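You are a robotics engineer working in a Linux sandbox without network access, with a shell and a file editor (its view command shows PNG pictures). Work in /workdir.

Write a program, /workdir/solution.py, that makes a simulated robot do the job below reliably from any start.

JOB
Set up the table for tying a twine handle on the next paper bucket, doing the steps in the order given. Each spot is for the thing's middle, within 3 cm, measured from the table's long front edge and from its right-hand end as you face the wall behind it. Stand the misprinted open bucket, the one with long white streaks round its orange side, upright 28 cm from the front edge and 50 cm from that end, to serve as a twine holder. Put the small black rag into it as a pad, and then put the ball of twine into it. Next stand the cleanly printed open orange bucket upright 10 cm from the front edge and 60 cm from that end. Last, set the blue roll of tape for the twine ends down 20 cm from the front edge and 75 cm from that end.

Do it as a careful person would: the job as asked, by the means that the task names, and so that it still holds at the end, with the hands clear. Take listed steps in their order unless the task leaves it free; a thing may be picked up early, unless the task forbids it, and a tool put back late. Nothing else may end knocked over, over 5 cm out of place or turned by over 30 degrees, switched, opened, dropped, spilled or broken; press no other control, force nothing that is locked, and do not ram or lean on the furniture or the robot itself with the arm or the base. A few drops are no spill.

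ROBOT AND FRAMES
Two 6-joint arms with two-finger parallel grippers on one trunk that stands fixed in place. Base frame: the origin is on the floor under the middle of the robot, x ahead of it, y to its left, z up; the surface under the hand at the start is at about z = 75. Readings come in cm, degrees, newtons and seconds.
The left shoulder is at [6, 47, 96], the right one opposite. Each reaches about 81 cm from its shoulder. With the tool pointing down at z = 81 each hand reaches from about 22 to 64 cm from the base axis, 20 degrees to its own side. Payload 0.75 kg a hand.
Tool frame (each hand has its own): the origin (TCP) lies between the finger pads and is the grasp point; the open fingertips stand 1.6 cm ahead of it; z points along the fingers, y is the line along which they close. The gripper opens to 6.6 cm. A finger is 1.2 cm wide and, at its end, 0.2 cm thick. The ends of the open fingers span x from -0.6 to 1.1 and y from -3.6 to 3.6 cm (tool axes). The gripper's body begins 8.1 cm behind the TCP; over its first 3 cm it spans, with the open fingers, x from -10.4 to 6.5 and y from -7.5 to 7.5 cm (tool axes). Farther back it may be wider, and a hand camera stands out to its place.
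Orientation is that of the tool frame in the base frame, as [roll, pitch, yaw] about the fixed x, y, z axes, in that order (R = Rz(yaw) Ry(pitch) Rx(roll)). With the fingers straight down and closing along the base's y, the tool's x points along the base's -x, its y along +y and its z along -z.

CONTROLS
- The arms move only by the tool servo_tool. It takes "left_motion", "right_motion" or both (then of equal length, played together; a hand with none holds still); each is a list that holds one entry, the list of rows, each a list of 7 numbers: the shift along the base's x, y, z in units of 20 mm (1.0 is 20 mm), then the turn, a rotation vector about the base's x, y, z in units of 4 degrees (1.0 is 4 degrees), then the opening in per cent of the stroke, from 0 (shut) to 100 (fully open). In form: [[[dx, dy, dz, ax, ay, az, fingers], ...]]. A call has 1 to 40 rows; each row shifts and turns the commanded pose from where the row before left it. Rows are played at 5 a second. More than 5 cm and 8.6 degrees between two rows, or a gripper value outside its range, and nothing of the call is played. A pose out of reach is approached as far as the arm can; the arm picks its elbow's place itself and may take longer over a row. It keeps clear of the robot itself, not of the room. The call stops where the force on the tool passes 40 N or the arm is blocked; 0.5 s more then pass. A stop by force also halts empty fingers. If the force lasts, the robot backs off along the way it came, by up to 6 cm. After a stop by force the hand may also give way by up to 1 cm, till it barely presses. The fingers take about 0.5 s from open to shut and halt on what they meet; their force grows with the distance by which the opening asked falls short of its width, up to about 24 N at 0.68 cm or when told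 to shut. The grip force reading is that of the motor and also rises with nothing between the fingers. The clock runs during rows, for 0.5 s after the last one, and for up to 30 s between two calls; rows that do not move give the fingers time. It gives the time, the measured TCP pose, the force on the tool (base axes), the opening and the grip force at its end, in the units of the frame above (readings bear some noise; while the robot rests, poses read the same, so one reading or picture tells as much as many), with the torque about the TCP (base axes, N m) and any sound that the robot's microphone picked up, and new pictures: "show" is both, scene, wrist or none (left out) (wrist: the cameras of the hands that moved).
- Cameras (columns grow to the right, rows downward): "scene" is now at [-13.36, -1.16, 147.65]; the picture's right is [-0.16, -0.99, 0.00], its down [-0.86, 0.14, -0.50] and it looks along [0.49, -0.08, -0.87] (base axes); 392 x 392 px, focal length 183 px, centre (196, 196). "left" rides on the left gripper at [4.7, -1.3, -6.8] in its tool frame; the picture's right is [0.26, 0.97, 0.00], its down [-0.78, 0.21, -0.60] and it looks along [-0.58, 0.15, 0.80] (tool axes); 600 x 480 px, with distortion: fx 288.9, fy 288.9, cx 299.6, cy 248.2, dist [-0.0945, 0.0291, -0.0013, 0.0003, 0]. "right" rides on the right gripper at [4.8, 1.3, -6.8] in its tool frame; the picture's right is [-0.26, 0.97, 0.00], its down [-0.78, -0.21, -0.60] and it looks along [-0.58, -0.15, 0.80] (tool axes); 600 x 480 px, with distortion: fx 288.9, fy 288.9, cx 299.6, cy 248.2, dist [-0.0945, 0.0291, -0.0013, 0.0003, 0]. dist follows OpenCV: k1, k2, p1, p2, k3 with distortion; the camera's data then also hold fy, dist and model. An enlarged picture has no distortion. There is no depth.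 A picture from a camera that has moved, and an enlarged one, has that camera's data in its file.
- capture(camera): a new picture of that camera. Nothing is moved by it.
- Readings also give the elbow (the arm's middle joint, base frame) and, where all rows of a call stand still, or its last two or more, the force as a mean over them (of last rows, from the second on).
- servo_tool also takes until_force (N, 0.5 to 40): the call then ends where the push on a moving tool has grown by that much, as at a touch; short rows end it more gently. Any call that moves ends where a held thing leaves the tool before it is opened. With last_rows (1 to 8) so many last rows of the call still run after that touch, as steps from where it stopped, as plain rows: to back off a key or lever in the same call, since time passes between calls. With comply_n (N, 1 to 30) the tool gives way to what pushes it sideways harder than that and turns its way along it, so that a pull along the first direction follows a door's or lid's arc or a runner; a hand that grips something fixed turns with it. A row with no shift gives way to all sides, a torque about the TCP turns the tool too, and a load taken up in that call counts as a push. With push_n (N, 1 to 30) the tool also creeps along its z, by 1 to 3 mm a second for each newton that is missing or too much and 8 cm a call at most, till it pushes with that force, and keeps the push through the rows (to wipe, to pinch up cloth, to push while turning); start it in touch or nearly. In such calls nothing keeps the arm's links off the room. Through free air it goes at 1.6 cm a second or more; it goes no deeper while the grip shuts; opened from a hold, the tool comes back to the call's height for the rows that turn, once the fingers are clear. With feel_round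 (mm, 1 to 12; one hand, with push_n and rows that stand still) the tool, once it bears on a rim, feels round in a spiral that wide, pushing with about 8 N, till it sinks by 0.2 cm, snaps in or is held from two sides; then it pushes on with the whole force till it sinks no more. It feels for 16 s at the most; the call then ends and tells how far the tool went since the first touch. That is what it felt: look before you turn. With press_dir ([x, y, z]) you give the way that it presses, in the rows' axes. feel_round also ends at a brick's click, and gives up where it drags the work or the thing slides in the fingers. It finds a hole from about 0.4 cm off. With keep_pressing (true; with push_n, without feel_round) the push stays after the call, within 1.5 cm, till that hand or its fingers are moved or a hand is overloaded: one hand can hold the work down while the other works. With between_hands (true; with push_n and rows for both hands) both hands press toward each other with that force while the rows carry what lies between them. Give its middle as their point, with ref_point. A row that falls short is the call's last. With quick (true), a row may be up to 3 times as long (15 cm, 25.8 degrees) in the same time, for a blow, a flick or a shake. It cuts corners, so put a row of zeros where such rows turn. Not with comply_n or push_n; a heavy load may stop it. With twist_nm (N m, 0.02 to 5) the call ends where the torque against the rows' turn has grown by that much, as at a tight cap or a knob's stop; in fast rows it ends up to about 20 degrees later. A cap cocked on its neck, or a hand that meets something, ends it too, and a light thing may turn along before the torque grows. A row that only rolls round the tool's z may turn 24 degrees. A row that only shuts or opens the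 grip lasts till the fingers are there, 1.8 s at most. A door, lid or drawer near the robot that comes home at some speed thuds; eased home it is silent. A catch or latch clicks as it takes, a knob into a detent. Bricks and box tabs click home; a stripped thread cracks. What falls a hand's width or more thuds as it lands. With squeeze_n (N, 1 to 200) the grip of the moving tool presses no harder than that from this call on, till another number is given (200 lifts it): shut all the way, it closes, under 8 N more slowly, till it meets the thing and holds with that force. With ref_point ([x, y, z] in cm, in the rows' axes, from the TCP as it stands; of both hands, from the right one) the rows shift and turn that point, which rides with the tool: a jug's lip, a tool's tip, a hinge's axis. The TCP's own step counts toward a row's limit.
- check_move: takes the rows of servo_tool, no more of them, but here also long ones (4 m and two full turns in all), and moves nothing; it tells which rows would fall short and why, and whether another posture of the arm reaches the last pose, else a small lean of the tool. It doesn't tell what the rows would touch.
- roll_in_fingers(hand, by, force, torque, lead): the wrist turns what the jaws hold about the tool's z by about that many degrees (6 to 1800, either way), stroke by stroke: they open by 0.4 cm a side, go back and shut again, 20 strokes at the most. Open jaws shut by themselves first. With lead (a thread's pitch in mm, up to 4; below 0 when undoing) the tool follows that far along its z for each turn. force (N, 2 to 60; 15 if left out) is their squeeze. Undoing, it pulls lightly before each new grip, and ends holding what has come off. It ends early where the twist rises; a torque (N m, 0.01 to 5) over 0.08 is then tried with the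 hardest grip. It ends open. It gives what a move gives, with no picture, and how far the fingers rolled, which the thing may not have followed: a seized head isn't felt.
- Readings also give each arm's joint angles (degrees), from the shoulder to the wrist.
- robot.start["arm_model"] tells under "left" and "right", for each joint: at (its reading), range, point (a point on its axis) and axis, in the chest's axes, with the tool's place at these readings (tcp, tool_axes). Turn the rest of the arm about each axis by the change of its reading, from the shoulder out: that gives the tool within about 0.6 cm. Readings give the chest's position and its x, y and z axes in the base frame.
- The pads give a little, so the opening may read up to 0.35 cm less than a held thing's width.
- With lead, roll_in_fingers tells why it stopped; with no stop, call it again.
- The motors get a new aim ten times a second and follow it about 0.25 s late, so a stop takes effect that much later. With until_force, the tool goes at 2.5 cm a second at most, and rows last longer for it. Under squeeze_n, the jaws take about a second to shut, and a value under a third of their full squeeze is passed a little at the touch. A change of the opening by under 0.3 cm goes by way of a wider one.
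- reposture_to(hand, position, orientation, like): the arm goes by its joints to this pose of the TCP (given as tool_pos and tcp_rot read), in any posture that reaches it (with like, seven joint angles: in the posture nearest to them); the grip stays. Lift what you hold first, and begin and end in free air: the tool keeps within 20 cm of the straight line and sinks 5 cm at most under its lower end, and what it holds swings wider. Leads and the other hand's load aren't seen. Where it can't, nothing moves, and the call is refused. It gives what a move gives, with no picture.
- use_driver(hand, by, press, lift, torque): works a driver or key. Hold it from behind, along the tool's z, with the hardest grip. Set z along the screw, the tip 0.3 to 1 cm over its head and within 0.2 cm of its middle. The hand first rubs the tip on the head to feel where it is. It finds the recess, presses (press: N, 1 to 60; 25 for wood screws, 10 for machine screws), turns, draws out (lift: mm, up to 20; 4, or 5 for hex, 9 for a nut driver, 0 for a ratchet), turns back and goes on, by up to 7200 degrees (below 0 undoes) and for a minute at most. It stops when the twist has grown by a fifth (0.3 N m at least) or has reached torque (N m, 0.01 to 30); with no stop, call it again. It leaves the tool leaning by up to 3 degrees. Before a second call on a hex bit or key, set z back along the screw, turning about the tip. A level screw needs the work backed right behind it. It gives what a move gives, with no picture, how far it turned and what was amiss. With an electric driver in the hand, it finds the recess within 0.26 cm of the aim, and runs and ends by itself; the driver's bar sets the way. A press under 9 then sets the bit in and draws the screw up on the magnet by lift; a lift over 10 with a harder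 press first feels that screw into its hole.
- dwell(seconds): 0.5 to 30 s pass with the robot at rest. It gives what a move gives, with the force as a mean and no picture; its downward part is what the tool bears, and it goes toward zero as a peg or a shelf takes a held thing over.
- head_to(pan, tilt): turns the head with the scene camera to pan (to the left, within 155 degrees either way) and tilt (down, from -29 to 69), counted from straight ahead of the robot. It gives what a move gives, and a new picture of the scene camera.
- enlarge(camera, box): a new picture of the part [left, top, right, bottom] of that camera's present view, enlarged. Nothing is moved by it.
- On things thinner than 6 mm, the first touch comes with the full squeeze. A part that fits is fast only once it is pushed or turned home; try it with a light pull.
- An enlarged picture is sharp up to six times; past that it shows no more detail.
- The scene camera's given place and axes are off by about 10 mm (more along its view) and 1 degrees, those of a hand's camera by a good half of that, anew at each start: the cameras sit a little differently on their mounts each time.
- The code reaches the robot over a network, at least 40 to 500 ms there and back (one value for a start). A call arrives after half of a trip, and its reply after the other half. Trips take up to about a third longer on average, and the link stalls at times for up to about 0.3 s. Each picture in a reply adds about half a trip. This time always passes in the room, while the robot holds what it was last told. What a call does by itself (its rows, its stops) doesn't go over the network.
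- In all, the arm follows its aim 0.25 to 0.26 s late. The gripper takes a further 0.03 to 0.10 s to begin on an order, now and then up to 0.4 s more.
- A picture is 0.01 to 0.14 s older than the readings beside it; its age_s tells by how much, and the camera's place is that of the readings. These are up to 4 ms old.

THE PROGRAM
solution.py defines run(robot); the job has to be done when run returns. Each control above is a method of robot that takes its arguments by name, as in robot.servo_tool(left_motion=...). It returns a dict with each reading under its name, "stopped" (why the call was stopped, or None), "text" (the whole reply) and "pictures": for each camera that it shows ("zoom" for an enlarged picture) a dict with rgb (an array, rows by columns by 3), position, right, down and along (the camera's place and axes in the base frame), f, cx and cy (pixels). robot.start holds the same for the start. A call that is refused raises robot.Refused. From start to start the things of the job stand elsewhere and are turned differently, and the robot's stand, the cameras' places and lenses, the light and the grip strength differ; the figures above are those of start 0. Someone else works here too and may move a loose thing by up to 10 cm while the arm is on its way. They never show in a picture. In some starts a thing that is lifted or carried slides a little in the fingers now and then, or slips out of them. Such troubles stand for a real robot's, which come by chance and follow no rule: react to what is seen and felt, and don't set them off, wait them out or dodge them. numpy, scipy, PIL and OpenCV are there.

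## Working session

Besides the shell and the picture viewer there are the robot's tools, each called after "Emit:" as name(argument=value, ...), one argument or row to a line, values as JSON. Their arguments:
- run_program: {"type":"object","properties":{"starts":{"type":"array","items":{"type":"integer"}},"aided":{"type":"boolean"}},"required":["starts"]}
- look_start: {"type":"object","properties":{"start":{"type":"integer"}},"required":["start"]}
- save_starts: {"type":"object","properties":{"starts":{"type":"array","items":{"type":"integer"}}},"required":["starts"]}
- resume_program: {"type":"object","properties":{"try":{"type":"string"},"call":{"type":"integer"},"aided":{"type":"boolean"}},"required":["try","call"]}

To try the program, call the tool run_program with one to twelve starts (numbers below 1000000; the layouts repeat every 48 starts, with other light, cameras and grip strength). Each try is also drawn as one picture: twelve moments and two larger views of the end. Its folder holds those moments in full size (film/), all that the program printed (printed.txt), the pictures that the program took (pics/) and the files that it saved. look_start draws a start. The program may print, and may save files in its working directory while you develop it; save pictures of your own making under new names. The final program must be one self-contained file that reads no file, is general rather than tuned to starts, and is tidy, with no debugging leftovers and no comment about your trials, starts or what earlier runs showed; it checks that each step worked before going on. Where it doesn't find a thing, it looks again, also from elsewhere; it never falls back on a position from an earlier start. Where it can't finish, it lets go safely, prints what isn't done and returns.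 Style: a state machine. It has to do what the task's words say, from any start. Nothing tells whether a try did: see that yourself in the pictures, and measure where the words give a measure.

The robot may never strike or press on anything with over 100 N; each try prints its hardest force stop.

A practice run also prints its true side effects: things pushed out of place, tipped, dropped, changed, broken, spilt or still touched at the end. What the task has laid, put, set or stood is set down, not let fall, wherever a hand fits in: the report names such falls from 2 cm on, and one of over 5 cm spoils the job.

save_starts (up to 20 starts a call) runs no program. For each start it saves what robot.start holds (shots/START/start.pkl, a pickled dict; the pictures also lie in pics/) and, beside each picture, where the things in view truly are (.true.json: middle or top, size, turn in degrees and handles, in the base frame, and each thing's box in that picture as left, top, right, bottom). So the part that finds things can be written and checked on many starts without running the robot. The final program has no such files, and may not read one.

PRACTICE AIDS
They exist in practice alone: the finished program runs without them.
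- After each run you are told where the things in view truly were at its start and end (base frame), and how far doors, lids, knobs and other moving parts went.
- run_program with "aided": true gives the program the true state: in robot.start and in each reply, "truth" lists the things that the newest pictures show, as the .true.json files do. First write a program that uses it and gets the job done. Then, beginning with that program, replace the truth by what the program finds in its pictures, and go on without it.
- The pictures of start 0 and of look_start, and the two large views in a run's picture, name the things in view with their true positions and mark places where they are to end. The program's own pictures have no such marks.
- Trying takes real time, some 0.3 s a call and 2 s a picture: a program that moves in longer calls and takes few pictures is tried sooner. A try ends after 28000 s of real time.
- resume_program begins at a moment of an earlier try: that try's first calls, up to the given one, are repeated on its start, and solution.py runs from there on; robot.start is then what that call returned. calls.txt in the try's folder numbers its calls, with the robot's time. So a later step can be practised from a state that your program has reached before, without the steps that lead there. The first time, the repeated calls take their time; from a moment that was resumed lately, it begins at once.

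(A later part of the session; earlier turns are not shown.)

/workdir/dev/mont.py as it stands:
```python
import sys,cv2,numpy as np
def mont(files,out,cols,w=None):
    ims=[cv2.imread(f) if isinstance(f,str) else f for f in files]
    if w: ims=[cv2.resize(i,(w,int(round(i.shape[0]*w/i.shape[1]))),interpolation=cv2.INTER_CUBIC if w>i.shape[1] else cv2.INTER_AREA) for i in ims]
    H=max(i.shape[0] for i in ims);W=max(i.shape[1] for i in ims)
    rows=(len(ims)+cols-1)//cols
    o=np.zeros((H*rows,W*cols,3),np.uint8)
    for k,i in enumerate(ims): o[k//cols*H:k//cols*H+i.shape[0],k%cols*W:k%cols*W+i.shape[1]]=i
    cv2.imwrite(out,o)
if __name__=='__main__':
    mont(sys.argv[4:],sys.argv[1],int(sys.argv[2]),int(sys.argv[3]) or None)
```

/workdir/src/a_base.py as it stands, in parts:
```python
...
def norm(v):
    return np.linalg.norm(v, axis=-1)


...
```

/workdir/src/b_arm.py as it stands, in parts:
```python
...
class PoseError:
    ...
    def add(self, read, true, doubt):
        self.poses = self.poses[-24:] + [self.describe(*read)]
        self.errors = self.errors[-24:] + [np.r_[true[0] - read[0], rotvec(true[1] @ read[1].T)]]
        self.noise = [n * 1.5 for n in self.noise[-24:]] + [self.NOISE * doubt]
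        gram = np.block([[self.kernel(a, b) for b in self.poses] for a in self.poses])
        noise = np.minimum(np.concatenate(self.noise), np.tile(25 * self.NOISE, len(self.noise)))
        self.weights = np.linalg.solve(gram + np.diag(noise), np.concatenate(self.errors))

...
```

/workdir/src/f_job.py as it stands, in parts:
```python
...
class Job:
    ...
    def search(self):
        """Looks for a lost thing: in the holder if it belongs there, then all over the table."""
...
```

Emit:
run_program(
  starts=[147,1009,1058,1108,1157,1206,1256,1305,1354,1404],
  aided=true,
)

```text
start 147: the program ran to its end; ended at 308 s after 164 calls; force stops 0; side effects: none; picture: runs/039_start147/film.png
truly, at the start (base frame, cm): misprinted bucket middle [34.0, -7.0, 82.2], turned -90.0 degrees; work table middle [61.4, 61.4, 37.5], turned -90.0 degrees; rag middle [65.3, -33.0, 76.3], its own corners [[63.6, -28.6, 76.4], [66.0, -38.3, 76.4], [65.5, -37.6, 75.3], [63.1, -28.0, 75.3]], 33% lying open; ball of twine middle [58.2, 8.9, 78.6], turned -147.0 degrees; blank bucket middle [33.3, 13.3, 82.2], turned 176.0 degrees; masking tape middle [54.5, 23.8, 76.2], turned -98.0 degrees; twine length middle [40.1, -21.6, 75.1]; twine length middle [33.7, -28.0, 75.1]; twine length middle [38.2, -29.3, 76.7]; twine length middle [38.4, -29.5, 76.6]; twine length middle [39.3, -30.1, 77.3]; twine length middle [38.4, -29.6, 76.5]; twine length middle [38.3, -29.6, 76.4]; twine length middle [43.3, -24.2, 75.8]; twine length middle [43.3, -26.6, 76.8]; twine length middle [43.9, -24.4, 75.8]
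truly, at the end (base frame, cm): misprinted bucket middle [51.9, -8.5, 82.2], turned -107.0 degrees; work table middle [61.4, 61.4, 37.5], turned -90.0 degrees; rag middle [51.5, -11.1, 77.1], its own corners [[53.1, -14.7, 79.4], [46.7, -7.7, 76.4], [48.2, -11.1, 76.4], [54.4, -14.4, 76.1]], 44% lying open; ball of twine middle [55.0, -6.5, 80.0], turned -120.0 degrees; blank bucket middle [34.2, 2.3, 82.2], turned 174.0 degrees; masking tape middle [44.4, 16.9, 76.2], turned -161.0 degrees; finished bucket middle [42.0, 47.9, 96.1], turned 60.0 degrees; finished bucket middle [42.0, 47.9, 95.2], turned 50.0 degrees; finished bucket middle [42.0, 47.9, 94.3], turned 70.0 degrees; finished bucket middle [42.0, 47.9, 93.5], turned 40.0 degrees; finished bucket middle [42.0, 47.9, 92.6], turned 80.0 degrees; finished bucket middle [42.0, 47.9, 91.7], turned 60.0 degrees; finished bucket middle [42.0, 47.9, 90.8], turned 30.0 degrees; finished bucket middle [42.0, 47.9, 90.0], turned 70.0 degrees; finished bucket middle [42.0, 47.9, 89.1], turned 50.0 degrees; finished bucket middle [42.0, 47.9, 88.2], turned 90.0 degrees
The misprinted bucket stands 0.9 cm from its spot.
The rag is in the holder.
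The ball of twine is in the holder.
The clean bucket stands 0.9 cm from its spot.
The tape stands 0.3 cm from its spot.
The table is set up.

start 1009: the program ran to its end; ended at 295 s after 159 calls; force stops 0; side effects: none; picture: runs/039_start1009/film.png
truly, at the start (base frame, cm): misprinted bucket middle [29.0, -2.0, 82.2], turned -90.0 degrees; work table middle [56.4, 66.4, 37.5], turned -90.0 degrees; rag middle [60.3, -28.0, 76.3], its own corners [[58.6, -23.7, 76.4], [61.0, -33.3, 76.4], [60.5, -32.7, 75.3], [58.1, -23.0, 75.3]], 33% lying open; ball of twine middle [53.7, 12.3, 78.6], turned -124.0 degrees; blank bucket middle [31.6, 18.2, 82.2], turned -20.0 degrees; masking tape middle [55.4, 29.9, 76.2], turned 99.0 degrees; finished bucket middle [37.0, 52.9, 96.1], turned 60.0 degrees; finished bucket middle [37.0, 52.9, 95.2], turned 50.0 degrees; finished bucket middle [37.0, 52.9, 94.3], turned 70.0 degrees; finished bucket middle [37.0, 52.9, 93.5], turned 40.0 degrees; finished bucket middle [37.0, 52.9, 92.6], turned 80.0 degrees; finished bucket middle [37.0, 52.9, 91.7], turned 60.0 degrees; finished bucket middle [37.0, 52.9, 90.8], turned 30.0 degrees; finished bucket middle [37.0, 52.9, 90.0], turned 70.0 degrees; finished bucket middle [37.0, 52.9, 89.1], turned 50.0 degrees; finished bucket middle [37.0, 52.9, 88.2], turned 90.0 degrees
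truly, at the end (base frame, cm): misprinted bucket middle [48.0, -4.2, 82.2], turned -108.0 degrees; work table middle [56.4, 66.4, 37.5], turned -90.0 degrees; rag middle [49.3, -2.9, 77.0], its own corners [[44.9, -5.7, 76.9], [54.5, -2.4, 76.9], [53.1, 0.2, 76.4], [46.3, -5.0, 76.0]], 37% lying open; ball of twine middle [48.9, -7.8, 79.9], turned -147.0 degrees; blank bucket middle [30.2, 7.2, 82.2], turned -22.0 degrees; masking tape middle [41.0, 21.9, 76.2], turned 75.0 degrees; finished bucket middle [37.0, 52.9, 96.1], turned 60.0 degrees; finished bucket middle [37.0, 52.9, 95.2], turned 50.0 degrees; finished bucket middle [37.0, 52.9, 94.3], turned 70.0 degrees; finished bucket middle [37.0, 52.9, 93.5], turned 40.0 degrees; finished bucket middle [37.0, 52.9, 92.6], turned 80.0 degrees; finished bucket middle [37.0, 52.9, 91.7], turned 60.0 degrees; finished bucket middle [37.0, 52.9, 90.8], turned 30.0 degrees; finished bucket middle [37.0, 52.9, 90.0], turned 70.0 degrees; finished bucket middle [37.0, 52.9, 89.1], turned 50.0 degrees; finished bucket middle [37.0, 52.9, 88.2], turned 90.0 degrees
The misprinted bucket stands 0.8 cm from its spot.
The rag is in the holder.
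Setback: the fingers missed the ball of twine.
The ball of twine is in the holder.
The clean bucket stands 0.3 cm from its spot.
The tape stands 0.8 cm from its spot.
The table is set up.

start 1058: the program ran to its end; ended at 255 s after 138 calls; force stops 0; side effects: none; picture: runs/039_start1058/film.png
truly, at the start (base frame, cm): misprinted bucket middle [30.7, 1.2, 82.2], turned 1.0 degrees; work table middle [56.4, 71.4, 37.5], turned -90.0 degrees; rag middle [60.3, -23.0, 76.3], its own corners [[58.6, -18.7, 76.4], [61.0, -28.3, 76.4], [60.5, -27.7, 75.3], [58.1, -18.0, 75.3]], 33% lying open; ball of twine middle [51.1, 17.9, 78.6], turned 2.0 degrees; blank bucket middle [32.6, 23.8, 82.2], turned -5.0 degrees; masking tape middle [53.0, 35.3, 76.2], turned 68.0 degrees; finished bucket middle [37.0, 57.9, 96.1], turned 60.0 degrees; finished bucket middle [37.0, 57.9, 95.2], turned 50.0 degrees; finished bucket middle [37.0, 57.9, 94.3], turned 70.0 degrees; finished bucket middle [37.0, 57.9, 93.5], turned 40.0 degrees; finished bucket middle [37.0, 57.9, 92.6], turned 80.0 degrees; finished bucket middle [37.0, 57.9, 91.7], turned 60.0 degrees; finished bucket middle [37.0, 57.9, 90.8], turned 30.0 degrees; finished bucket middle [37.0, 57.9, 90.0], turned 70.0 degrees; finished bucket middle [37.0, 57.9, 89.1], turned 50.0 degrees; finished bucket middle [37.0, 57.9, 88.2], turned 90.0 degrees
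truly, at the end (base frame, cm): misprinted bucket middle [48.8, 2.2, 82.2], turned 2.0 degrees; work table middle [56.4, 71.4, 37.5], turned -90.0 degrees; rag middle [50.2, 4.2, 77.5], its own corners [[47.4, 0.1, 77.0], [52.9, 7.1, 80.0], [53.5, 7.3, 77.9], [49.2, -0.1, 76.0]], 32% lying open; ball of twine middle [51.7, -0.2, 80.3], turned 16.0 degrees; blank bucket middle [30.3, 12.3, 82.2], turned -8.0 degrees; masking tape middle [40.6, 27.5, 76.2], turned 45.0 degrees; finished bucket middle [37.0, 57.9, 96.1], turned 60.0 degrees; finished bucket middle [37.0, 57.9, 95.2], turned 50.0 degrees; finished bucket middle [37.0, 57.9, 94.3], turned 70.0 degrees; finished bucket middle [37.0, 57.9, 93.5], turned 40.0 degrees; finished bucket middle [37.0, 57.9, 92.6], turned 80.0 degrees; finished bucket middle [37.0, 57.9, 91.7], turned 60.0 degrees; finished bucket middle [37.0, 57.9, 90.8], turned 30.0 degrees; finished bucket middle [37.0, 57.9, 90.0], turned 70.0 degrees; twine length middle [37.6, -35.1, 77.1]; finished bucket middle [37.0, 57.9, 89.1], turned 50.0 degrees
The misprinted bucket stands 0.4 cm from its spot.
The rag is in the holder.
The ball of twine is in the holder.
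The clean bucket stands 0.3 cm from its spot.
The tape stands 0.4 cm from its spot.
The table is set up.

start 1108: the program ran to its end; ended at 333 s after 135 calls; force stops 0; side effects: none; picture: runs/039_start1108/film.png
truly, at the start (base frame, cm): misprinted bucket middle [29.0, -7.0, 82.2], turned -90.0 degrees; work table middle [56.4, 61.4, 37.5], turned -90.0 degrees; rag middle [60.3, -33.0, 76.3], its own corners [[58.6, -28.6, 76.4], [61.0, -38.3, 76.4], [60.5, -37.6, 75.3], [58.1, -28.0, 75.3]], 33% lying open; ball of twine middle [51.3, 8.1, 78.6], turned 75.0 degrees; blank bucket middle [34.4, 13.3, 82.2], turned 13.0 degrees; masking tape middle [55.4, 24.9, 76.2], turned -164.0 degrees; finished bucket middle [37.0, 47.9, 96.1], turned 60.0 degrees; finished bucket middle [37.0, 47.9, 95.2], turned 50.0 degrees; finished bucket middle [37.0, 47.9, 94.3], turned 70.0 degrees; finished bucket middle [37.0, 47.9, 93.5], turned 40.0 degrees; twine length middle [35.1, -21.6, 75.1]; finished bucket middle [37.0, 47.9, 92.6], turned 80.0 degrees; finished bucket middle [37.0, 47.9, 91.7], turned 60.0 degrees; finished bucket middle [37.0, 47.9, 90.8], turned 30.0 degrees; twine length middle [33.2, -29.3, 76.7]; twine length middle [38.3, -26.6, 76.8]
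truly, at the end (base frame, cm): misprinted bucket middle [47.8, -8.7, 82.2], turned -89.0 degrees; work table middle [56.4, 61.4, 37.5], turned -90.0 degrees; rag middle [48.9, -8.0, 77.2], its own corners [[44.9, -10.9, 77.3], [53.6, -5.8, 77.9], [53.2, -4.8, 76.3], [45.2, -11.1, 76.1]], 38% lying open; ball of twine middle [45.6, 3.8, 78.6], turned 75.0 degrees; blank bucket middle [34.4, 13.3, 82.2], turned 13.0 degrees; masking tape middle [55.4, 24.9, 76.2], turned -164.0 degrees; finished bucket middle [37.0, 47.9, 96.1], turned 60.0 degrees; finished bucket middle [37.0, 47.9, 95.2], turned 50.0 degrees; finished bucket middle [37.0, 47.9, 94.3], turned 70.0 degrees; finished bucket middle [37.0, 47.9, 93.5], turned 40.0 degrees; finished bucket middle [37.0, 47.9, 92.6], turned 80.0 degrees; finished bucket middle [37.0, 47.9, 91.7], turned 60.0 degrees; finished bucket middle [37.0, 47.9, 90.8], turned 30.0 degrees; finished bucket middle [37.0, 47.9, 90.0], turned 70.0 degrees; finished bucket middle [37.0, 47.9, 89.1], turned 50.0 degrees; finished bucket middle [37.0, 47.9, 88.2], turned 90.0 degrees
The misprinted bucket stands 0.5 cm from its spot.
The rag is in the holder.
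Setback: the fingers missed the ball of twine.
Setback: no hand can move the ball of twine from where it is.
Setback: no hand can move the ball of twine from where it is.
Setback: no hand can move the ball of twine from where it is.
Setback: no hand can move the ball of twine from where it is.
Setback: no hand can move the ball of twine from where it is.
Setback: no hand can move the ball of twine from where it is.
Setback: no hand can move the ball of twine from where it is.
Setback: no hand can move the ball of twine from where it is.
Setback: no hand can move the ball of twine from where it is.
Not done: the ball of twine is not in its place.
Not done: the clean bucket is not in its place.
Not done: the tape is not in its place.

start 1157: the program ran to its end; ended at 284 s after 134 calls; force stops 0; side effects: none; picture: runs/039_start1157/film.png
truly, at the start (base frame, cm): misprinted bucket middle [29.0, 3.0, 82.2], turned -90.0 degrees; work table middle [56.4, 71.4, 37.5], turned -90.0 degrees; rag middle [60.3, -23.0, 76.3], its own corners [[58.6, -18.7, 76.4], [61.0, -28.3, 76.4], [60.5, -27.7, 75.3], [58.1, -18.0, 75.3]], 33% lying open; ball of twine middle [50.3, 20.3, 78.6], turned -84.0 degrees; blank bucket middle [31.8, 24.7, 82.2], turned -172.0 degrees; masking tape middle [51.2, 33.9, 76.2], turned -149.0 degrees; twine length middle [35.1, -11.6, 75.1]; twine length middle [38.3, -14.2, 75.8]; twine length middle [38.3, -16.6, 76.8]; twine length middle [38.9, -14.4, 75.8]; twine length middle [42.0, -12.2, 76.1]; twine length middle [33.2, -19.3, 76.7]; twine length middle [34.3, -20.1, 77.3]; twine length middle [33.3, -19.5, 76.6]; twine length middle [42.4, -12.4, 76.0]; twine length middle [33.4, -19.6, 76.5]
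truly, at the end (base frame, cm): misprinted bucket middle [48.8, 1.8, 82.2], turned -90.0 degrees; work table middle [56.4, 71.4, 37.5], turned -90.0 degrees; rag middle [50.4, 3.3, 77.3], its own corners [[46.7, 0.1, 77.0], [54.5, 4.2, 78.5], [53.9, 6.4, 77.5], [48.6, -0.2, 76.0]], 36% lying open; ball of twine middle [51.1, -1.0, 80.4], turned -113.0 degrees; blank bucket middle [30.5, 12.4, 82.2], turned -172.0 degrees; masking tape middle [40.4, 27.1, 76.2], turned -109.0 degrees; finished bucket middle [37.0, 57.9, 96.1], turned 60.0 degrees; finished bucket middle [37.0, 57.9, 95.2], turned 50.0 degrees; finished bucket middle [37.0, 57.9, 94.3], turned 70.0 degrees; finished bucket middle [37.0, 57.9, 93.5], turned 40.0 degrees; finished bucket middle [37.0, 57.9, 92.6], turned 80.0 degrees; finished bucket middle [37.0, 57.9, 91.7], turned 60.0 degrees; finished bucket middle [37.0, 57.9, 90.8], turned 30.0 degrees; finished bucket middle [37.0, 57.9, 90.0], turned 70.0 degrees; finished bucket middle [37.0, 57.9, 89.1], turned 50.0 degrees; twine length middle [37.6, -35.1, 77.1]
The misprinted bucket stands 0.5 cm from its spot.
The rag is in the holder.
The ball of twine is in the holder.
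The clean bucket stands 0.5 cm from its spot.
The tape stands 0.2 cm from its spot.
The table is set up.

start 1206: the program ran to its end; ended at 323 s after 165 calls; force stops 0; side effects: none; picture: runs/039_start1206/film.png
truly, at the start (base frame, cm): misprinted bucket middle [34.0, -7.0, 82.2], turned -90.0 degrees; work table middle [61.4, 61.4, 37.5], turned -90.0 degrees; rag middle [65.3, -33.0, 76.3], its own corners [[63.6, -28.7, 76.4], [66.0, -38.3, 76.4], [65.5, -37.7, 75.3], [63.1, -28.0, 75.3]], 33% lying open; ball of twine middle [58.5, 9.4, 78.6], turned -174.0 degrees; blank bucket middle [33.8, 13.4, 82.2], turned 174.0 degrees; masking tape middle [57.3, 26.0, 76.2], turned -65.0 degrees; finished bucket middle [42.0, 47.9, 96.1], turned 60.0 degrees; finished bucket middle [42.0, 47.9, 95.2], turned 50.0 degrees; finished bucket middle [42.0, 47.9, 94.3], turned 70.0 degrees; finished bucket middle [42.0, 47.9, 93.5], turned 40.0 degrees; finished bucket middle [42.0, 47.9, 92.6], turned 80.0 degrees; twine length middle [40.1, -21.6, 75.1]; finished bucket middle [42.0, 47.9, 91.7], turned 60.0 degrees; twine length middle [33.7, -28.0, 75.1]; finished bucket middle [42.0, 47.9, 90.8], turned 30.0 degrees; twine length middle [38.2, -29.3, 76.7]
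truly, at the end (base frame, cm): misprinted bucket middle [51.7, -8.5, 82.2], turned -118.0 degrees; work table middle [61.4, 61.4, 37.5], turned -90.0 degrees; rag middle [53.1, -9.2, 76.8], its own corners [[51.2, -7.6, 76.8], [57.9, -11.7, 78.3], [56.8, -10.3, 76.1], [50.3, -5.6, 76.1]], 46% lying open; ball of twine middle [55.1, -7.0, 80.7], turned -160.0 degrees; blank bucket middle [33.9, 2.3, 82.2], turned 170.0 degrees; masking tape middle [44.4, 17.4, 76.2], turned -110.0 degrees; finished bucket middle [42.0, 47.9, 96.1], turned 60.0 degrees; finished bucket middle [42.0, 47.9, 95.2], turned 50.0 degrees; finished bucket middle [42.0, 47.9, 94.3], turned 70.0 degrees; finished bucket middle [42.0, 47.9, 93.5], turned 40.0 degrees; finished bucket middle [42.0, 47.9, 92.6], turned 80.0 degrees; finished bucket middle [42.0, 47.9, 91.7], turned 60.0 degrees; finished bucket middle [42.0, 47.9, 90.8], turned 30.0 degrees; finished bucket middle [42.0, 47.9, 90.0], turned 70.0 degrees; finished bucket middle [42.0, 47.9, 89.1], turned 50.0 degrees; finished bucket middle [42.0, 47.9, 88.2], turned 90.0 degrees
The misprinted bucket stands 0.9 cm from its spot.
The rag is in the holder.
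The ball of twine is in the holder.
The clean bucket stands 0.6 cm from its spot.
The tape stands 0.6 cm from its spot.
The table is set up.

start 1256: the program ran to its end; ended at 361 s after 187 calls; force stops 0; side effects: none; picture: runs/039_start1256/film.png
truly, at the start (base frame, cm): misprinted bucket middle [35.8, -6.8, 82.2], turned 1.0 degrees; work table middle [61.4, 61.4, 37.5], turned -90.0 degrees; rag middle [65.3, -33.0, 76.3], its own corners [[63.6, -28.7, 76.4], [66.0, -38.3, 76.4], [65.5, -37.7, 75.3], [63.1, -28.0, 75.3]], 33% lying open; ball of twine middle [57.7, 10.0, 78.6], turned 100.0 degrees; blank bucket middle [37.1, 14.9, 82.2], turned -103.0 degrees; masking tape middle [59.7, 23.4, 76.2], turned -28.0 degrees; twine length middle [40.1, -21.6, 75.1]; twine length middle [33.7, -28.0, 75.1]; twine length middle [38.2, -29.3, 76.7]; twine length middle [38.3, -29.5, 76.6]; twine length middle [39.3, -30.1, 77.3]; twine length middle [38.4, -29.6, 76.5]; twine length middle [43.3, -24.2, 75.8]; twine length middle [38.3, -29.6, 76.4]; twine length middle [43.3, -26.6, 76.8]; twine length middle [43.9, -24.4, 75.8]
truly, at the end (base frame, cm): misprinted bucket middle [52.2, -8.1, 82.2], turned -26.0 degrees; work table middle [61.4, 61.4, 37.5], turned -90.0 degrees; rag middle [52.5, -10.8, 77.5], its own corners [[56.5, -12.6, 78.4], [49.8, -5.7, 76.6], [50.0, -12.5, 76.3], [55.1, -10.6, 76.1]], 35% lying open; ball of twine middle [55.3, -6.2, 79.8], turned 104.0 degrees; blank bucket middle [34.6, 1.9, 82.2], turned -104.0 degrees; masking tape middle [44.9, 17.1, 76.2], turned -50.0 degrees; finished bucket middle [42.0, 47.9, 96.1], turned 60.0 degrees; finished bucket middle [42.0, 47.9, 95.2],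 turned 50.0 degrees; finished bucket middle [42.0, 47.9, 94.3], turned 70.0 degrees; finished bucket middle [42.0, 47.9, 93.5], turned 40.0 degrees; finished bucket middle [42.0, 47.9, 92.6], turned 80.0 degrees; finished bucket middle [42.0, 47.9, 91.7], turned 60.0 degrees; finished bucket middle [42.0, 47.9, 90.8], turned 30.0 degrees; finished bucket middle [42.0, 47.9, 90.0], turned 70.0 degrees; finished bucket middle [42.0, 47.9, 89.1], turned 50.0 degrees; finished bucket middle [42.0, 47.9, 88.2], turned 90.0 degrees
The misprinted bucket stands 0.9 cm from its spot.
The rag is in the holder.
Setback: the left arm stopped: stopped in row 10 (left hand): the held thing left the tool; the commanded pose is now the measured one.
The ball of twine is in the holder.
The clean bucket stands 0.1 cm from its spot.
The tape stands 0.4 cm from its spot.
The table is set up.

start 1305: the program ran to its end; ended at 320 s after 165 calls; force stops 0; side effects: none; picture: runs/039_start1305/film.png
truly, at the start (base frame, cm): misprinted bucket middle [29.0, -2.0, 82.2], turned -90.0 degrees; work table middle [56.4, 66.4, 37.5], turned -90.0 degrees; rag middle [60.3, -28.0, 76.3], its own corners [[58.6, -23.7, 76.4], [61.0, -33.3, 76.4], [60.5, -32.7, 75.3], [58.1, -23.0, 75.3]], 33% lying open; ball of twine middle [52.0, 12.1, 78.6], turned -165.0 degrees; blank bucket middle [31.6, 18.2, 82.2], turned -20.0 degrees; masking tape middle [54.9, 27.8, 76.2], turned 94.0 degrees; twine length middle [35.1, -16.6, 75.1]; twine length middle [34.3, -25.1, 77.3]; twine length middle [33.2, -24.3, 76.7]; twine length middle [38.3, -21.6, 76.8]; twine length middle [33.3, -24.5, 76.6]; twine length middle [33.4, -24.6, 76.5]; twine length middle [38.3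, -19.2, 75.8]; twine length middle [33.3, -24.6, 76.4]; twine length middle [28.7, -23.0, 75.1]; twine length middle [38.9, -19.4, 75.8]
truly, at the end (base frame, cm): misprinted bucket middle [47.8, -3.4, 82.2], turned -108.0 degrees; work table middle [56.4, 66.4, 37.5], turned -90.0 degrees; rag middle [48.7, -2.4, 77.0], its own corners [[44.2, -3.5, 76.7], [53.7, -1.5, 77.8], [52.0, -1.2, 76.1], [45.6, -1.5, 76.1]], 41% lying open; ball of twine middle [48.0, -6.7, 80.1], turned 166.0 degrees; blank bucket middle [30.1, 7.3, 82.2], turned -20.0 degrees; masking tape middle [40.3, 22.8, 76.2], turned 74.0 degrees; finished bucket middle [37.0, 52.9, 96.1], turned 60.0 degrees; finished bucket middle [37.0, 52.9, 95.2], turned 50.0 degrees; finished bucket middle [37.0, 52.9, 94.3], turned 70.0 degrees; finished bucket middle [37.0, 52.9, 93.5], turned 40.0 degrees; finished bucket middle [37.0, 52.9, 92.6], turned 80.0 degrees; finished bucket middle [37.0, 52.9, 91.7], turned 60.0 degrees; finished bucket middle [37.0, 52.9, 90.8], turned 30.0 degrees; finished bucket middle [37.0, 52.9, 90.0], turned 70.0 degrees; finished bucket middle [37.0, 52.9, 89.1], turned 50.0 degrees; finished bucket middle [37.0, 52.9, 88.2], turned 90.0 degrees
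The misprinted bucket stands 0.7 cm from its spot.
The rag is in the holder.
The ball of twine is 8 cm from where it was seen.
The ball of twine is in the holder.
The clean bucket stands 0.6 cm from its spot.
The tape stands 0.8 cm from its spot.
The table is set up.

start 1354: the program ran to its end; ended at 288 s after 160 calls; force stops 0; side effects: none; picture: runs/039_start1354/film.png
truly, at the start (base frame, cm): misprinted bucket middle [29.0, -2.0, 82.2], turned -90.0 degrees; work table middle [56.4, 66.4, 37.5], turned -90.0 degrees; rag middle [60.3, -28.0, 76.3], its own corners [[58.6, -23.7, 76.4], [61.0, -33.3, 76.4], [60.5, -32.7, 75.3], [58.1, -23.0, 75.3]], 33% lying open; ball of twine middle [50.2, 13.0, 78.6], turned 4.0 degrees; blank bucket middle [31.6, 18.2, 82.2], turned -20.0 degrees; masking tape middle [53.8, 25.5, 76.2], turned 0.0 degrees; finished bucket middle [37.0, 52.9, 96.1], turned 60.0 degrees; finished bucket middle [37.0, 52.9, 95.2], turned 50.0 degrees; finished bucket middle [37.0, 52.9, 94.3], turned 70.0 degrees; finished bucket middle [37.0, 52.9, 93.5], turned 40.0 degrees; finished bucket middle [37.0, 52.9, 92.6], turned 80.0 degrees; finished bucket middle [37.0, 52.9, 91.7], turned 60.0 degrees; finished bucket middle [37.0, 52.9, 90.8], turned 30.0 degrees; finished bucket middle [37.0, 52.9, 90.0], turned 70.0 degrees; twine length middle [35.1, -16.6, 75.1]; finished bucket middle [37.0, 52.9, 89.1], turned 50.0 degrees
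truly, at the end (base frame, cm): misprinted bucket middle [47.8, -3.6, 82.2], turned -110.0 degrees; work table middle [56.4, 66.4, 37.5], turned -90.0 degrees; ball of twine middle [50.7, -2.0, 81.1], turned 31.0 degrees; blank bucket middle [30.3, 7.3, 82.2], turned -19.0 degrees; masking tape middle [40.5, 22.1, 76.2], turned 0.0 degrees; finished bucket middle [37.0, 52.9, 96.1], turned 60.0 degrees; finished bucket middle [37.0, 52.9, 95.2], turned 50.0 degrees; finished bucket middle [37.0, 52.9, 94.3], turned 70.0 degrees; finished bucket middle [37.0, 52.9, 93.5], turned 40.0 degrees; finished bucket middle [37.0, 52.9, 92.6], turned 80.0 degrees; finished bucket middle [37.0, 52.9, 91.7], turned 60.0 degrees; finished bucket middle [37.0, 52.9, 90.8], turned 30.0 degrees; finished bucket middle [37.0, 52.9, 90.0], turned 70.0 degrees; finished bucket middle [37.0, 52.9, 89.1], turned 50.0 degrees; finished bucket middle [37.0, 52.9, 88.2], turned 90.0 degrees; finished bucket middle [37.0, 52.9, 87.4], turned 70.0 degrees
The misprinted bucket stands 0.8 cm from its spot.
The rag is in the holder.
The ball of twine is in the holder.
The clean bucket stands 0.5 cm from its spot.
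The tape stands 0.4 cm from its spot.
The table is set up.

start 1404: the program ran to its end; ended at 307 s after 147 calls; force stops 0; side effects: ball of twine was let fall 2 cm into its place; picture: runs/039_start1404/film.png
truly, at the start (base frame, cm): misprinted bucket middle [34.9, 3.4, 82.2], turned -179.0 degrees; work table middle [61.4, 71.4, 37.5], turned -90.0 degrees; rag middle [65.3, -23.0, 76.3], its own corners [[63.6, -18.7, 76.4], [66.0, -28.3, 76.4], [65.5, -27.7, 75.3], [63.1, -18.0, 75.3]], 33% lying open; ball of twine middle [57.0, 20.4, 78.6], turned 91.0 degrees; blank bucket middle [35.3, 25.2, 82.2], turned 109.0 degrees; masking tape middle [58.3, 34.2, 76.2], turned 125.0 degrees; twine length middle [40.1, -11.6, 75.1]; twine length middle [33.7, -18.0, 75.1]; twine length middle [38.2, -19.3, 76.7]; twine length middle [38.3, -19.5, 76.6]; twine length middle [39.3, -20.1, 77.3]; twine length middle [43.3, -14.2, 75.8]; twine length middle [38.4, -19.6, 76.5]; twine length middle [43.3, -16.6, 76.8]; twine length middle [38.3, -19.6, 76.4]; twine length middle [43.9, -14.4, 75.8]
truly, at the end (base frame, cm): misprinted bucket middle [52.8, 1.7, 82.2], turned -179.0 degrees; work table middle [61.4, 71.4, 37.5], turned -90.0 degrees; rag middle [52.8, 3.6, 77.2], its own corners [[50.9, -0.5, 76.9], [56.3, 7.4, 78.3], [54.6, 8.2, 76.5], [51.1, 0.3, 76.1]], 36% lying open; ball of twine middle [55.3, -0.8, 79.9], turned 46.0 degrees; blank bucket middle [35.0, 12.5, 82.2], turned 108.0 degrees; masking tape middle [44.5, 27.0, 76.2], turned -149.0 degrees; finished bucket middle [42.0, 57.9, 96.1], turned 60.0 degrees; finished bucket middle [42.0, 57.9, 95.2], turned 50.0 degrees; finished bucket middle [42.0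, 57.9, 94.3], turned 70.0 degrees; finished bucket middle [42.0, 57.9, 93.5], turned 40.0 degrees; finished bucket middle [42.0, 57.9, 92.6], turned 80.0 degrees; finished bucket middle [42.0, 57.9, 91.7], turned 60.0 degrees; finished bucket middle [42.0, 57.9, 90.8], turned 30.0 degrees; finished bucket middle [42.0, 57.9, 90.0], turned 70.0 degrees; twine length middle [42.6, -35.1, 77.1]; finished bucket middle [42.0, 57.9, 89.1], turned 50.0 degrees
The misprinted bucket stands 0.5 cm from its spot.
The rag is in the holder.
Setback: the hand did not get down to the ball of twine.
The ball of twine is in the holder.
The clean bucket stands 0.7 cm from its spot.
The tape stands 0.6 cm from its spot.
The table is set up.
```

```bash
cd /workdir; cat dev/mc.py; cat dev/lib.py | head -40; grep -h "MOVED" runs/0{0,1,2,3}*_start*/dev.txt | python3 -c "
import sys,re,numpy as np
seen=set()
for l in sys.stdin:
    m=re.search(r'MOVED (.*?) \[(.*?)\] \d+ \[(.*?)\]',l)
    if not m: continue
    a=np.array(eval(m[2]));b=np.array(eval(m[3]))
    if abs(a[2]-b[2])<0.15 and 2.5<np.linalg.norm(a-b)<11 and (m[1],m[2]) not in seen:
        seen.add((m[1],m[2])); print(m[1],a,np.round(b-a,1),round(np.linalg.norm(a-b),1))
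"
```

```text
exec(open('/workdir/dev/lib.py').read())
seed=int(sys.argv[1]); rng=np.random.default_rng(seed); T0=time.time(); kinds=[int(a) for a in sys.argv[3:]]
J={}
while time.time()-T0<float(sys.argv[2]):
    i=int(rng.choice([0,9,13,2,23,4,7,3,8,16,12,25])); k=int(rng.choice(kinds))
    if i not in J: j=fake_job(i); J[i]=j,[t.place.copy() for t in j.table.things]
    j,P=J[i]; t=j.table
    for n,th in enumerate(t.things): th.place=P[n].copy() if n>=k else t.goal(th)
    g=table_grid((-6,6),(-6,6),CELL).reshape(-1,3); a=heading(rng.uniform(-60,40)); j.holder.covered=g[(abs(g@a)<5.5)&(abs(np.cross(g,a)[:,2])<3.2)][:,:2] if k==2 else np.zeros((0,2))
    th=t.things[k]
    while True:
        d=rng.uniform(5,10)*heading(rng.uniform(0,360))[:2]; th.place=P[k]+d
        if t.gap(th.outline(),[th])>0.81 and th.place[0]>t.corner[0]+th.radius and norm(t.heap-th.place).min()>th.radius: break
    t0=time.time()
    try:
        h,n,place=plan_step(j.hands,t,th); c=plan_move(h,t,th,place)[0]; direct=place is None or th.spot is not None and norm(place-t.goal(th))<.1
        print(th.name[:5],i,d.round(0),(th.place-t.corner).round(0),h.side[0],f'{c:.1f}','direct' if direct else 'relay',f'{time.time()-t0:.0f}s',flush=True)
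    except Setback: print(th.name[:5],i,d.round(0),(th.place-t.corner).round(0),th.place.round(0),'FAIL',flush=True)
import sys,pickle,time,glob,json
sys.path.insert(0,'/workdir/dev')
for f in sorted(glob.glob('/workdir/src/*.py')): exec(compile(open(f).read(),f,'exec'))
from mont import mont
from common import truth0
np.set_printoptions(precision=2,suppress=True,linewidth=170)
class FakeRobot:
    class Refused(Exception): pass
    def __init__(s,i): s.start=pickle.load(open(f'/workdir/shots/{i}/start.pkl','rb'))
def fake_job(i):
    j=Job(FakeRobot(i)); T=truth0(i); t=j.table
    c=T['work table']['centre']; t.corner=np.array([c[0]-36.3,c[1]-119.6])
    for h in j.hands: h.look(j.rig.robot.start['pictures'][h.side])
    for th,n in zip(t.things,('misprinted bucket','rag','ball of twine','blank bucket','masking tape')): th.place=np.array(T[n]['centre'][:2])
    t.things[1].axis=np.array([-.25,.968,0]); t.stacks=[t.corner+[16.9,106.1]]
    g=table_grid((8,35),(4,40),3).reshape(-1,3)[:,:2]; t.heap=t.corner+g[(((g-[21,21])/[13,17])**2).sum(1)<1]
    return j
import os
def run_dir(k):
    return k if os.path.isdir(k) else sorted(glob.glob(f'/workdir/runs/{k}*'))[-1]
def pic_files(d):
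    calls=[l.split() for l in open(d+'/calls.txt')]
    ns=[int(c[0]) for c in calls if len(c)>3 and c[3] in('capture','enlarge')]
    fs=sorted([f for f in glob.glob(d+'/pics/*.png') if '/000_' not in f and 'scene' not in f],key=lambda f:int(os.path.basename(f).split('_')[0]))
    return dict(zip(ns,fs))
def load_looks(d):
    L,corner,heap=pickle.load(open(d+'/looks.pkl','rb')); F=pic_files(d)
    for l in L:
        l['file']=F.get(l['n']) if l['n'] else f"{d}/pics/000_{l['cam']}.png"; l['corner']=corner
    return L
def colours_of(l):
    pic=json.load(open(l['file'][:-4]+'.json')); pic['rgb']=cv2.imread(l['file'])[...,::-1].copy()
    v=View(pic); v.R,v.C=l['R'],l['C']; c=Colours(v,l['cloth'])
    if 'pose' in l: c.hide(*[placed(P,*l['pose']) for P in [finger_points(l['width'],s,.3) for s in(-1,1)]+[l['load']]])
    return c
ball of twine [50.2 13.  78.6] [ 9.3 -1.4  0. ] 9.4
ball of twine [33.6 -3.7 78.6] [3.8 2.7 0. ] 4.7
ball of twine [28.8 -2.7 78.6] [5.1 2.9 0. ] 5.9
masking tape [53.1 27.2 76.2] [-4.5  1.4  0. ] 4.7
rag [ 33.9   4.3 102.6] [ 2.5  8.1 -0.1] 8.5
masking tape [58.3 34.2 76.2] [ 7.9 -3.2  0. ] 8.5
masking tape [45.9 31.1 76.2] [-5.9 -4.   0. ] 7.1
blank bucket [34.3 17.7 82.2] [ 3.5 -4.4  0. ] 5.6
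ball of twine [52.2 15.5 78.6] [-2.   4.4  0. ] 4.8
ball of twine [51.3  8.1 78.6] [-5.7 -4.3  0. ] 7.1
ball of twine [28.7 -2.2 78.6] [2.4 7.6 0. ] 8.0
ball of twine [57.  20.4 78.6] [-5.   4.9  0. ] 7.0grep: runs/00*_start*/dev.txt: No such file or directory
```

```bash
cd /workdir; grep -B16 -A3 "SETBACK" runs/039_start1404/dev.txt | cut -c1-170; echo; awk '/STATE put ball/,/STATE choose/' runs/039_start1404/dev.txt | cut -c1-170
```

```text
61    find ball of twine: True [57.3 19.3]  err[ 0.3 -1.1] at61 z78.6 tilt0
61    find tape: True [58.5 33.2]  err[ 0.2 -1. ] at61 z76.2 tilt0
61 STATE reach ball of twine {'at': 61, 'centre': [57.0, 20.4, 78.6], 'tilt': 0}
61    plan ball of twine left 322 None 10.4s
62   l p[52.55 21.79 96.03] ln13 yw-134 lag[-0.44  0.46 -0.09] F[-14.4, 8.3, -2.3] w6.6 t148.9   
63   look l innov[-0.04 -0.02  0.09] [ 0.15 -0.12  0.13]
63    find ball of twine: True [57.3 19.4]  err[ 0.3 -1. ] at63 z78.6 tilt0
64   l p[54.73 20.6  87.71] ln13 yw-135 lag[-0.31  0.29  0.28] F[3.1, -1.5, 5.8] w6.6 t151.8   
65   look l innov[0.01 0.03 0.02] [-0.02  0.01  0.1 ]
65    find ball of twine: True [57.4 19.4]  err[ 0.4 -1. ] at65 z78.6 tilt0
65 STATE take ball of twine {'at': 65, 'centre': [57.0, 20.4, 78.6], 'tilt': 0}
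66    MOVED ball of twine [57.0, 20.4, 78.6] 65 [52.0, 25.3, 78.6]
66   l p[54.71 20.61 84.72] ln12 yw-135 lag[-0.68  0.37 -0.2 ] F[-15.1, 7.3, 2.3] w6.6 t154.1   
67   l p[55.42 20.25 84.1 ] ln13 yw-135 lag[-0.53  0.35  0.28] F[-11.7, 6.1, 5.4] w6.6 t155.4   
68    MOVED ball of twine [52.0, 25.3, 78.4] 67 [52.4, 25.1, 78.7]
68   l p[56.42 19.67 83.56] ln15 yw-135 lag[0.04 0.02 1.63] F[-8.6, 5.5, 13.0] w6.48 t156.9   
68 SETBACK the hand did not get down to the ball of twine
68 STATE recover ball of twine {'at': 68, 'centre': [52.4, 25.1, 78.7], 'tilt': 9}
68    before release {'at': 68, 'centre': [52.4, 25.1, 78.7], 'tilt': 9}
69   l p[56.39 19.72 83.34] ln15 yw-135 lag[0.01 0.07 1.41] F[-6.5, 2.9, 12.2] w6.5 t158.2  {'squeeze_n': 200} 

90 STATE put ball of twine {'at': 90, 'centre': [54.8, -0.5, 95.9], 'tilt': 37}
91   l p[53.82  0.11 96.09] ln35 yw-15 lag[-0.34  0.21 -0.31] F[3.4, -3.8, 5.5] w5.5 t209.0 HELD[0.62 0.52 2.36] z93.7 tl36  
92   l p[53.8   0.22 93.6 ] ln33 yw-15 lag[-0.42  0.42 -0.7 ] F[-19.1, 19.1, -5.1] w5.5 t210.5 HELD[0.69 0.56 2.42] z91.1 tl33  
93   l p[53.92  0.22 90.62] ln31 yw-15 lag[-0.36  0.53 -0.69] F[-18.8, 19.5, -3.6] w5.5 t212.3 HELD[0.69 0.53 2.54] z88.0 tl31  
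94   l p[53.86  0.19 88.13] ln29 yw-15 lag[-0.46  0.59 -0.68] F[-17.8, 18.0, -1.7] w5.5 t213.8 HELD[0.66 0.52 2.54] z85.5 tl29  
95   l p[53.94  0.1  86.08] ln28 yw-15 lag[-0.43  0.58 -0.73] F[-19.4, 19.1, -1.6] w5.5 t215.3 HELD[0.69 0.54 2.47] z83.5 tl28  
96   l p[54.01  0.07 85.13] ln28 yw-15 lag[-0.38  0.6  -0.19] F[-16.8, 16.7, 3.7] w5.5 t216.6 HELD[0.68 0.58 2.5 ] z82.5 tl28  
97   l p[53.97  0.11 85.11] ln28 yw-15 lag[-0.42  0.64 -1.02] F[-16.6, 16.1, -1.4] w5.5 t217.7 HELD[0.71 0.52 2.48] z82.5 tl28  
97    before release {'at': 97, 'centre': [54.3, -0.1, 82.5], 'tilt': 28}
98    MOVED misprinted bucket [52.6, 1.9, 82.2] 97 [52.8, 1.7, 82.2]
98    MOVED rag [52.6, 3.8, 77.4] 97 [52.8, 3.6, 77.2]
98   l p[53.9   0.09 85.1 ] ln28 yw-15 lag[-0.49  0.62 -1.03] F[1.8, -1.6, -0.2] w6.6 t220.1  {'squeeze_n': 200} 
99   l p[53.91  0.06 86.06] ln27 yw-15 lag[-0.48  0.6  -1.87] F[-9.2, 9.3, -3.8] w6.6 t221.4   
100   l p[53.88  0.09 86.51] ln27 yw-15 lag[-0.51  0.61 -2.26] F[-8.4, 8.0, -6.5] w6.6 t222.5   
101   l p[53.92  0.13 86.58] ln27 yw-15 lag[-0.47  0.65 -2.19] F[-1.1, 3.3, -2.9] w4.01 t224.0  {'squeeze_n': 200} 
102   l p[53.57  0.35 93.68] ln31 yw-15 lag[-0.34  0.21 -2.73] F[21.4, -21.9, 2.0] w4.01 t226.3   
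103   l p[53.97  0.07 98.18] ln32 yw-15 lag[-0.3   0.15 -0.93] F[-11.5, 9.6, -3.7] w4.01 t227.8   
104   l p[53.95  0.11 95.91] ln32 yw-15 lag[-0.26  0.13 -1.43] F[12.2, -13.8, 4.7] w4.01 t229.2   
104 STATE check ball of twine {'at': 104, 'centre': [55.3, -0.8, 79.9], 'tilt': 12}
105   l p[50.98  8.44 95.01] ln28 yw61 lag[-0.14  0.07 -2.14] F[8.4, -5.7, -3.8] w4.01 t233.5   
106   look l innov[0.04 0.02 0.05] [-0.15 -0.02  0.02]
106    find misprinted bucket: True [53.2  0.7]  err[ 0.4 -1. ] at106 z82.2 tilt0
106     floor_patch (47.16000000000001, array([ 1.14, -1.43]))
106 STATE choose ball of twine {'at': 106, 'centre': [55.3, -0.8, 79.9], 'tilt': 12}
```

```bash
cd /workdir; grep -B8 -A6 "MOVED blank bucket" runs/037_start77/dev.txt | cut -c1-170 | head -40; (OMP_NUM_THREADS=1 python3 dev/mc.py 11 420 2 > /tmp/mc_a.txt & OMP_NUM_THREADS=1 python3 dev/mc.py 12 420 0 1 3 4 > /tmp/mc_b.txt; wait); wc -l /tmp/mc_?.txt; grep FAIL /tmp/mc_?.txt
```

```text
84   l p[29.25 -1.27 83.85] ln14 yw-65 lag[-0.44  0.8  -2.17] F[-2.0, 2.3, -8.7] w6.58 t168.2   
85   l p[29.23 -1.3  83.98] ln14 yw-65 lag[-0.46  0.77 -2.04] F[-1.0, 1.6, -7.5] w3.98 t169.7  {'squeeze_n': 200} 
86   l p[29.12  0.28 91.24] ln13 yw-65 lag[-0.45  0.49 -2.13] F[-1.8, 1.6, -8.5] w3.98 t172.0   
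87   l p[29.55 -0.34 93.85] ln13 yw-65 lag[-0.44  0.37 -1.69] F[-3.2, 4.5, -7.7] w3.98 t173.5   
87 STATE check ball of twine {'at': 87, 'centre': [28.6, -0.6, 78.6], 'tilt': 0}
88   look l innov[ 0.31 -0.02  0.06] [ 0.2   0.03 -0.1 ]
88    find ball of twine: True [29.1 -1.9]  err[ 0.5 -1.3] at88 z78.6 tilt0
88 STATE choose ball of twine {'at': 88, 'centre': [28.6, -0.6, 78.6], 'tilt': 0}
89    MOVED blank bucket [34.3, 17.7, 82.2] 88 [37.8, 13.3, 82.2]
89   l p[ 25.88  36.07 111.98] ln1 yw-0 lag[-0.12  0.07 -0.01] F[0.9, -1.4, -8.6] w3.98 t177.9   
90    find misprinted bucket: True [48.  -4.7]  err[ 0.3 -1. ] at90 z82.2 tilt0
90    find clean bucket: True [38.2 12.3]  err[ 0.4 -1. ] at90 z82.2 tilt0
90    find ball of twine: True [29.1 -1.9]  err[ 0.5 -1.3] at90 z78.6 tilt0
90    find tape: True [55.9 31.2]  err[ 0.4 -1.3] at90 z76.2 tilt0
90 STATE reach ball of twine {'at': 90, 'centre': [28.6, -0.6, 78.6], 'tilt': 0}
   54 /tmp/mc_a.txt
  323 /tmp/mc_b.txt
  377 total
/tmp/mc_a.txt:ball  9 [-8. -1.] [24. 65.] [44. 11.] FAIL
/tmp/mc_a.txt:ball  8 [-8. -3.] [24. 65.] [50.  7.] FAIL
/tmp/mc_b.txt:rag 12 [9. 2.] [49. 28.] [ 74. -21.] FAIL
```

```bash
cd /workdir; sort -k1,1 /tmp/mc_b.txt | awk '{print $1}' | uniq -c; awk '{c=$(NF-2); if (c>12) print}' /tmp/mc_a.txt /tmp/mc_b.txt | head -30; cat dev/ed.py
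```

```text
     71 clean
     86 mispr
     86 rag
     80 tape
ball  9 [-8. -1.] [24. 65.] [44. 11.] FAIL
ball  25 [-8.  1.] [24. 68.] l 17.1 direct 8s
ball  25 [6. 1.] [38. 68.] l 15.1 direct 9s
ball  25 [ 6. -1.] [38. 66.] l 14.5 direct 9s
ball  16 [ 2. -6.] [35. 61.] l 12.8 relay 6s
ball  8 [-8. -3.] [24. 65.] [50.  7.] FAIL
ball  12 [-7. -3.] [25. 66.] l 12.1 direct 12s
ball  25 [9. 3.] [41. 70.] l 15.2 direct 8s
rag 25 [ 6. -3.] [46. 22.] r 17.5 direct 6s
rag 12 [8. 2.] [48. 27.] r 23.2 direct 4s
rag 25 [ 2. -6.] [42. 19.] r 14.5 direct 8s
rag 25 [5. 4.] [45. 29.] r 18.5 direct 5s
rag 25 [ 5. -7.] [45. 18.] r 16.1 direct 6s
rag 12 [2. 7.] [42. 32.] r 17.3 direct 6s
rag 12 [ 5. -4.] [45. 21.] r 18.3 direct 6s
rag 12 [9. 2.] [49. 28.] [ 74. -21.] FAIL
rag 12 [ 4. -7.] [44. 19.] r 17.2 direct 7s
rag 12 [ 6. -4.] [46. 21.] r 18.4 direct 6s
rag 25 [3. 8.] [43. 34.] r 17.0 direct 5s
rag 25 [2. 8.] [42. 33.] r 16.3 direct 6s
def sub(f,a,b):
    s=open(f).read(); assert s.count(a)==1,(f,a,s.count(a)); open(f,'w').write(s.replace(a,b))
A='src/a_base.py'; B='src/b_arm.py'; C='src/c_find.py'; D='src/d_hand.py'; P='src/e_plan.py'; J='src/f_job.py'; T='dev/tail.py'
```

```bash
cd /workdir; grep -B7 -A12 "SETBACK" runs/039_start1256/dev.txt | cut -c1-170; grep -B6 -A3 "SETBACK" runs/039_start1009/dev.txt | cut -c1-170
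```

```text
75   l p[57.16 10.35 81.59] ln23 yw15 lag[-0.21  0.03  0.48] F[9.8, -8.1, 6.4] w6.6 t151.3   
76   l p[57.08 10.39 81.43] ln23 yw15 lag[-0.15 -0.14  0.32] F[18.3, -14.4, 5.6] w6.6 t152.3   
77   l p[56.97 10.3  81.48] ln24 yw15 lag[-0.26 -0.24  0.37] F[-6.4, 2.8, 2.8] w5.38 t153.8 HELD[0.26 0.45 3.02] z78.5 tl1 {'squeeze_n': 200} 
78   l p[55.98 11.03 81.91] ln21 yw15 lag[-1.    0.74 -3.06] F[4.6, -3.2, -8.2] w5.33 t156.4 HELD[0.29 0.5  3.22] z78.7 tl2  
78 STATE carry ball of twine {'at': 78, 'centre': [56.5, 10.7, 78.7], 'tilt': 2}
79    TEXT ['stopped in row 10 (left hand): the held thing left the tool; the commanded pose is now the measured one']
79   l p[55.5  11.44 90.01] ln19 yw15 lag[0. 0. 0.] F[10.1, -6.3, 5.4] w0.0 t159.4 HELD[ 2.4   3.45 10.62] z78.6 tl0  stopped in row 10 (left hand): the held thing left t
79 SETBACK the left arm stopped: stopped in row 10 (left hand): the held thing left the tool; the commanded pose is now the measured one
79 STATE recover ball of twine {'at': 79, 'centre': [55.1, 11.8, 78.6], 'tilt': 0}
79    before release {'at': 79, 'centre': [55.1, 11.8, 78.6], 'tilt': 0}
80   l p[55.43 11.39 89.78] ln19 yw15 lag[-0.07 -0.05 -0.23] F[0.3, -1.1, 1.8] w6.6 t161.1  {'squeeze_n': 200} 
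81   l p[54.7  11.87 90.95] ln17 yw15 lag[-0.27  0.1  -2.44] F[-2.1, 1.8, -9.4] w6.6 t162.6   
82   l p[55.09 11.6  94.03] ln18 yw15 lag[-0.14 -0.07 -1.81] F[-10.5, 6.7, -9.0] w6.6 t164.1   
82 STATE check ball of twine {'at': 82, 'centre': [55.1, 11.8, 78.6], 'tilt': 0}
83   look l innov[0.02 0.02 0.03] [0.04 0.07 0.09]
83    find ball of twine: True [55.   11.73]  err[-0.1  -0.07] at83 z78.6 tilt0
83 STATE choose ball of twine {'at': 83, 'centre': [55.1, 11.8, 78.6], 'tilt': 0}
84   l p[ 26.54  35.53 112.53] ln1 yw-0 lag[ 0.54 -0.47  0.52] F[9.3, -6.3, 7.1] w6.6 t168.4   
85    find misprinted bucket: True [51.8 -8.5]  err[-0.  -0.1] at85 z82.2 tilt0
85    find clean bucket: True [37.  14.9]  err[-0.1  0. ] at85 z82.2 tilt0
68   l p[51.09 14.68 85.52] ln14 yw-75 lag[-0.28  0.07  0.41] F[3.5, -3.1, 6.4] w6.6 t128.8   
69   l p[51.38 14.67 83.5 ] ln14 yw-75 lag[-0.39  0.16  0.15] F[-5.1, 3.5, 4.5] w6.6 t130.3   
70   l p[51.79 14.6  82.39] ln15 yw-75 lag[-0.29  0.14  0.24] F[-6.5, 4.0, 3.0] w6.6 t131.6   
71   l p[51.88 14.55 81.31] ln14 yw-75 lag[-0.64  0.3  -0.15] F[-18.3, 12.1, 2.1] w6.6 t132.6   
72   l p[52.29 14.3  81.66] ln14 yw-75 lag[-0.57  0.22 -0.19] F[-19.3, 13.5, 1.8] w6.6 t133.6   
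73   l p[52.41 14.29 81.67] ln14 yw-75 lag[-0.45  0.21 -0.19] F[-15.4, 10.8, 1.3] w0.0 t135.2 HELD[ 6.47 -1.06  1.68] z78.6 tl0 {'squeeze_n': 200} 
73 SETBACK the fingers missed the ball of twine
73 STATE recover ball of twine {'at': 73, 'centre': [50.2, 19.9, 78.6], 'tilt': 0}
73    before release {'at': 73, 'centre': [50.2, 19.9, 78.6], 'tilt': 0}
74   l p[52.4  14.32 81.63] ln14 yw-75 lag[-0.46  0.24 -0.23] F[-6.4, 6.3, -0.7] w6.54 t137.2  {'squeeze_n': 200} 
```

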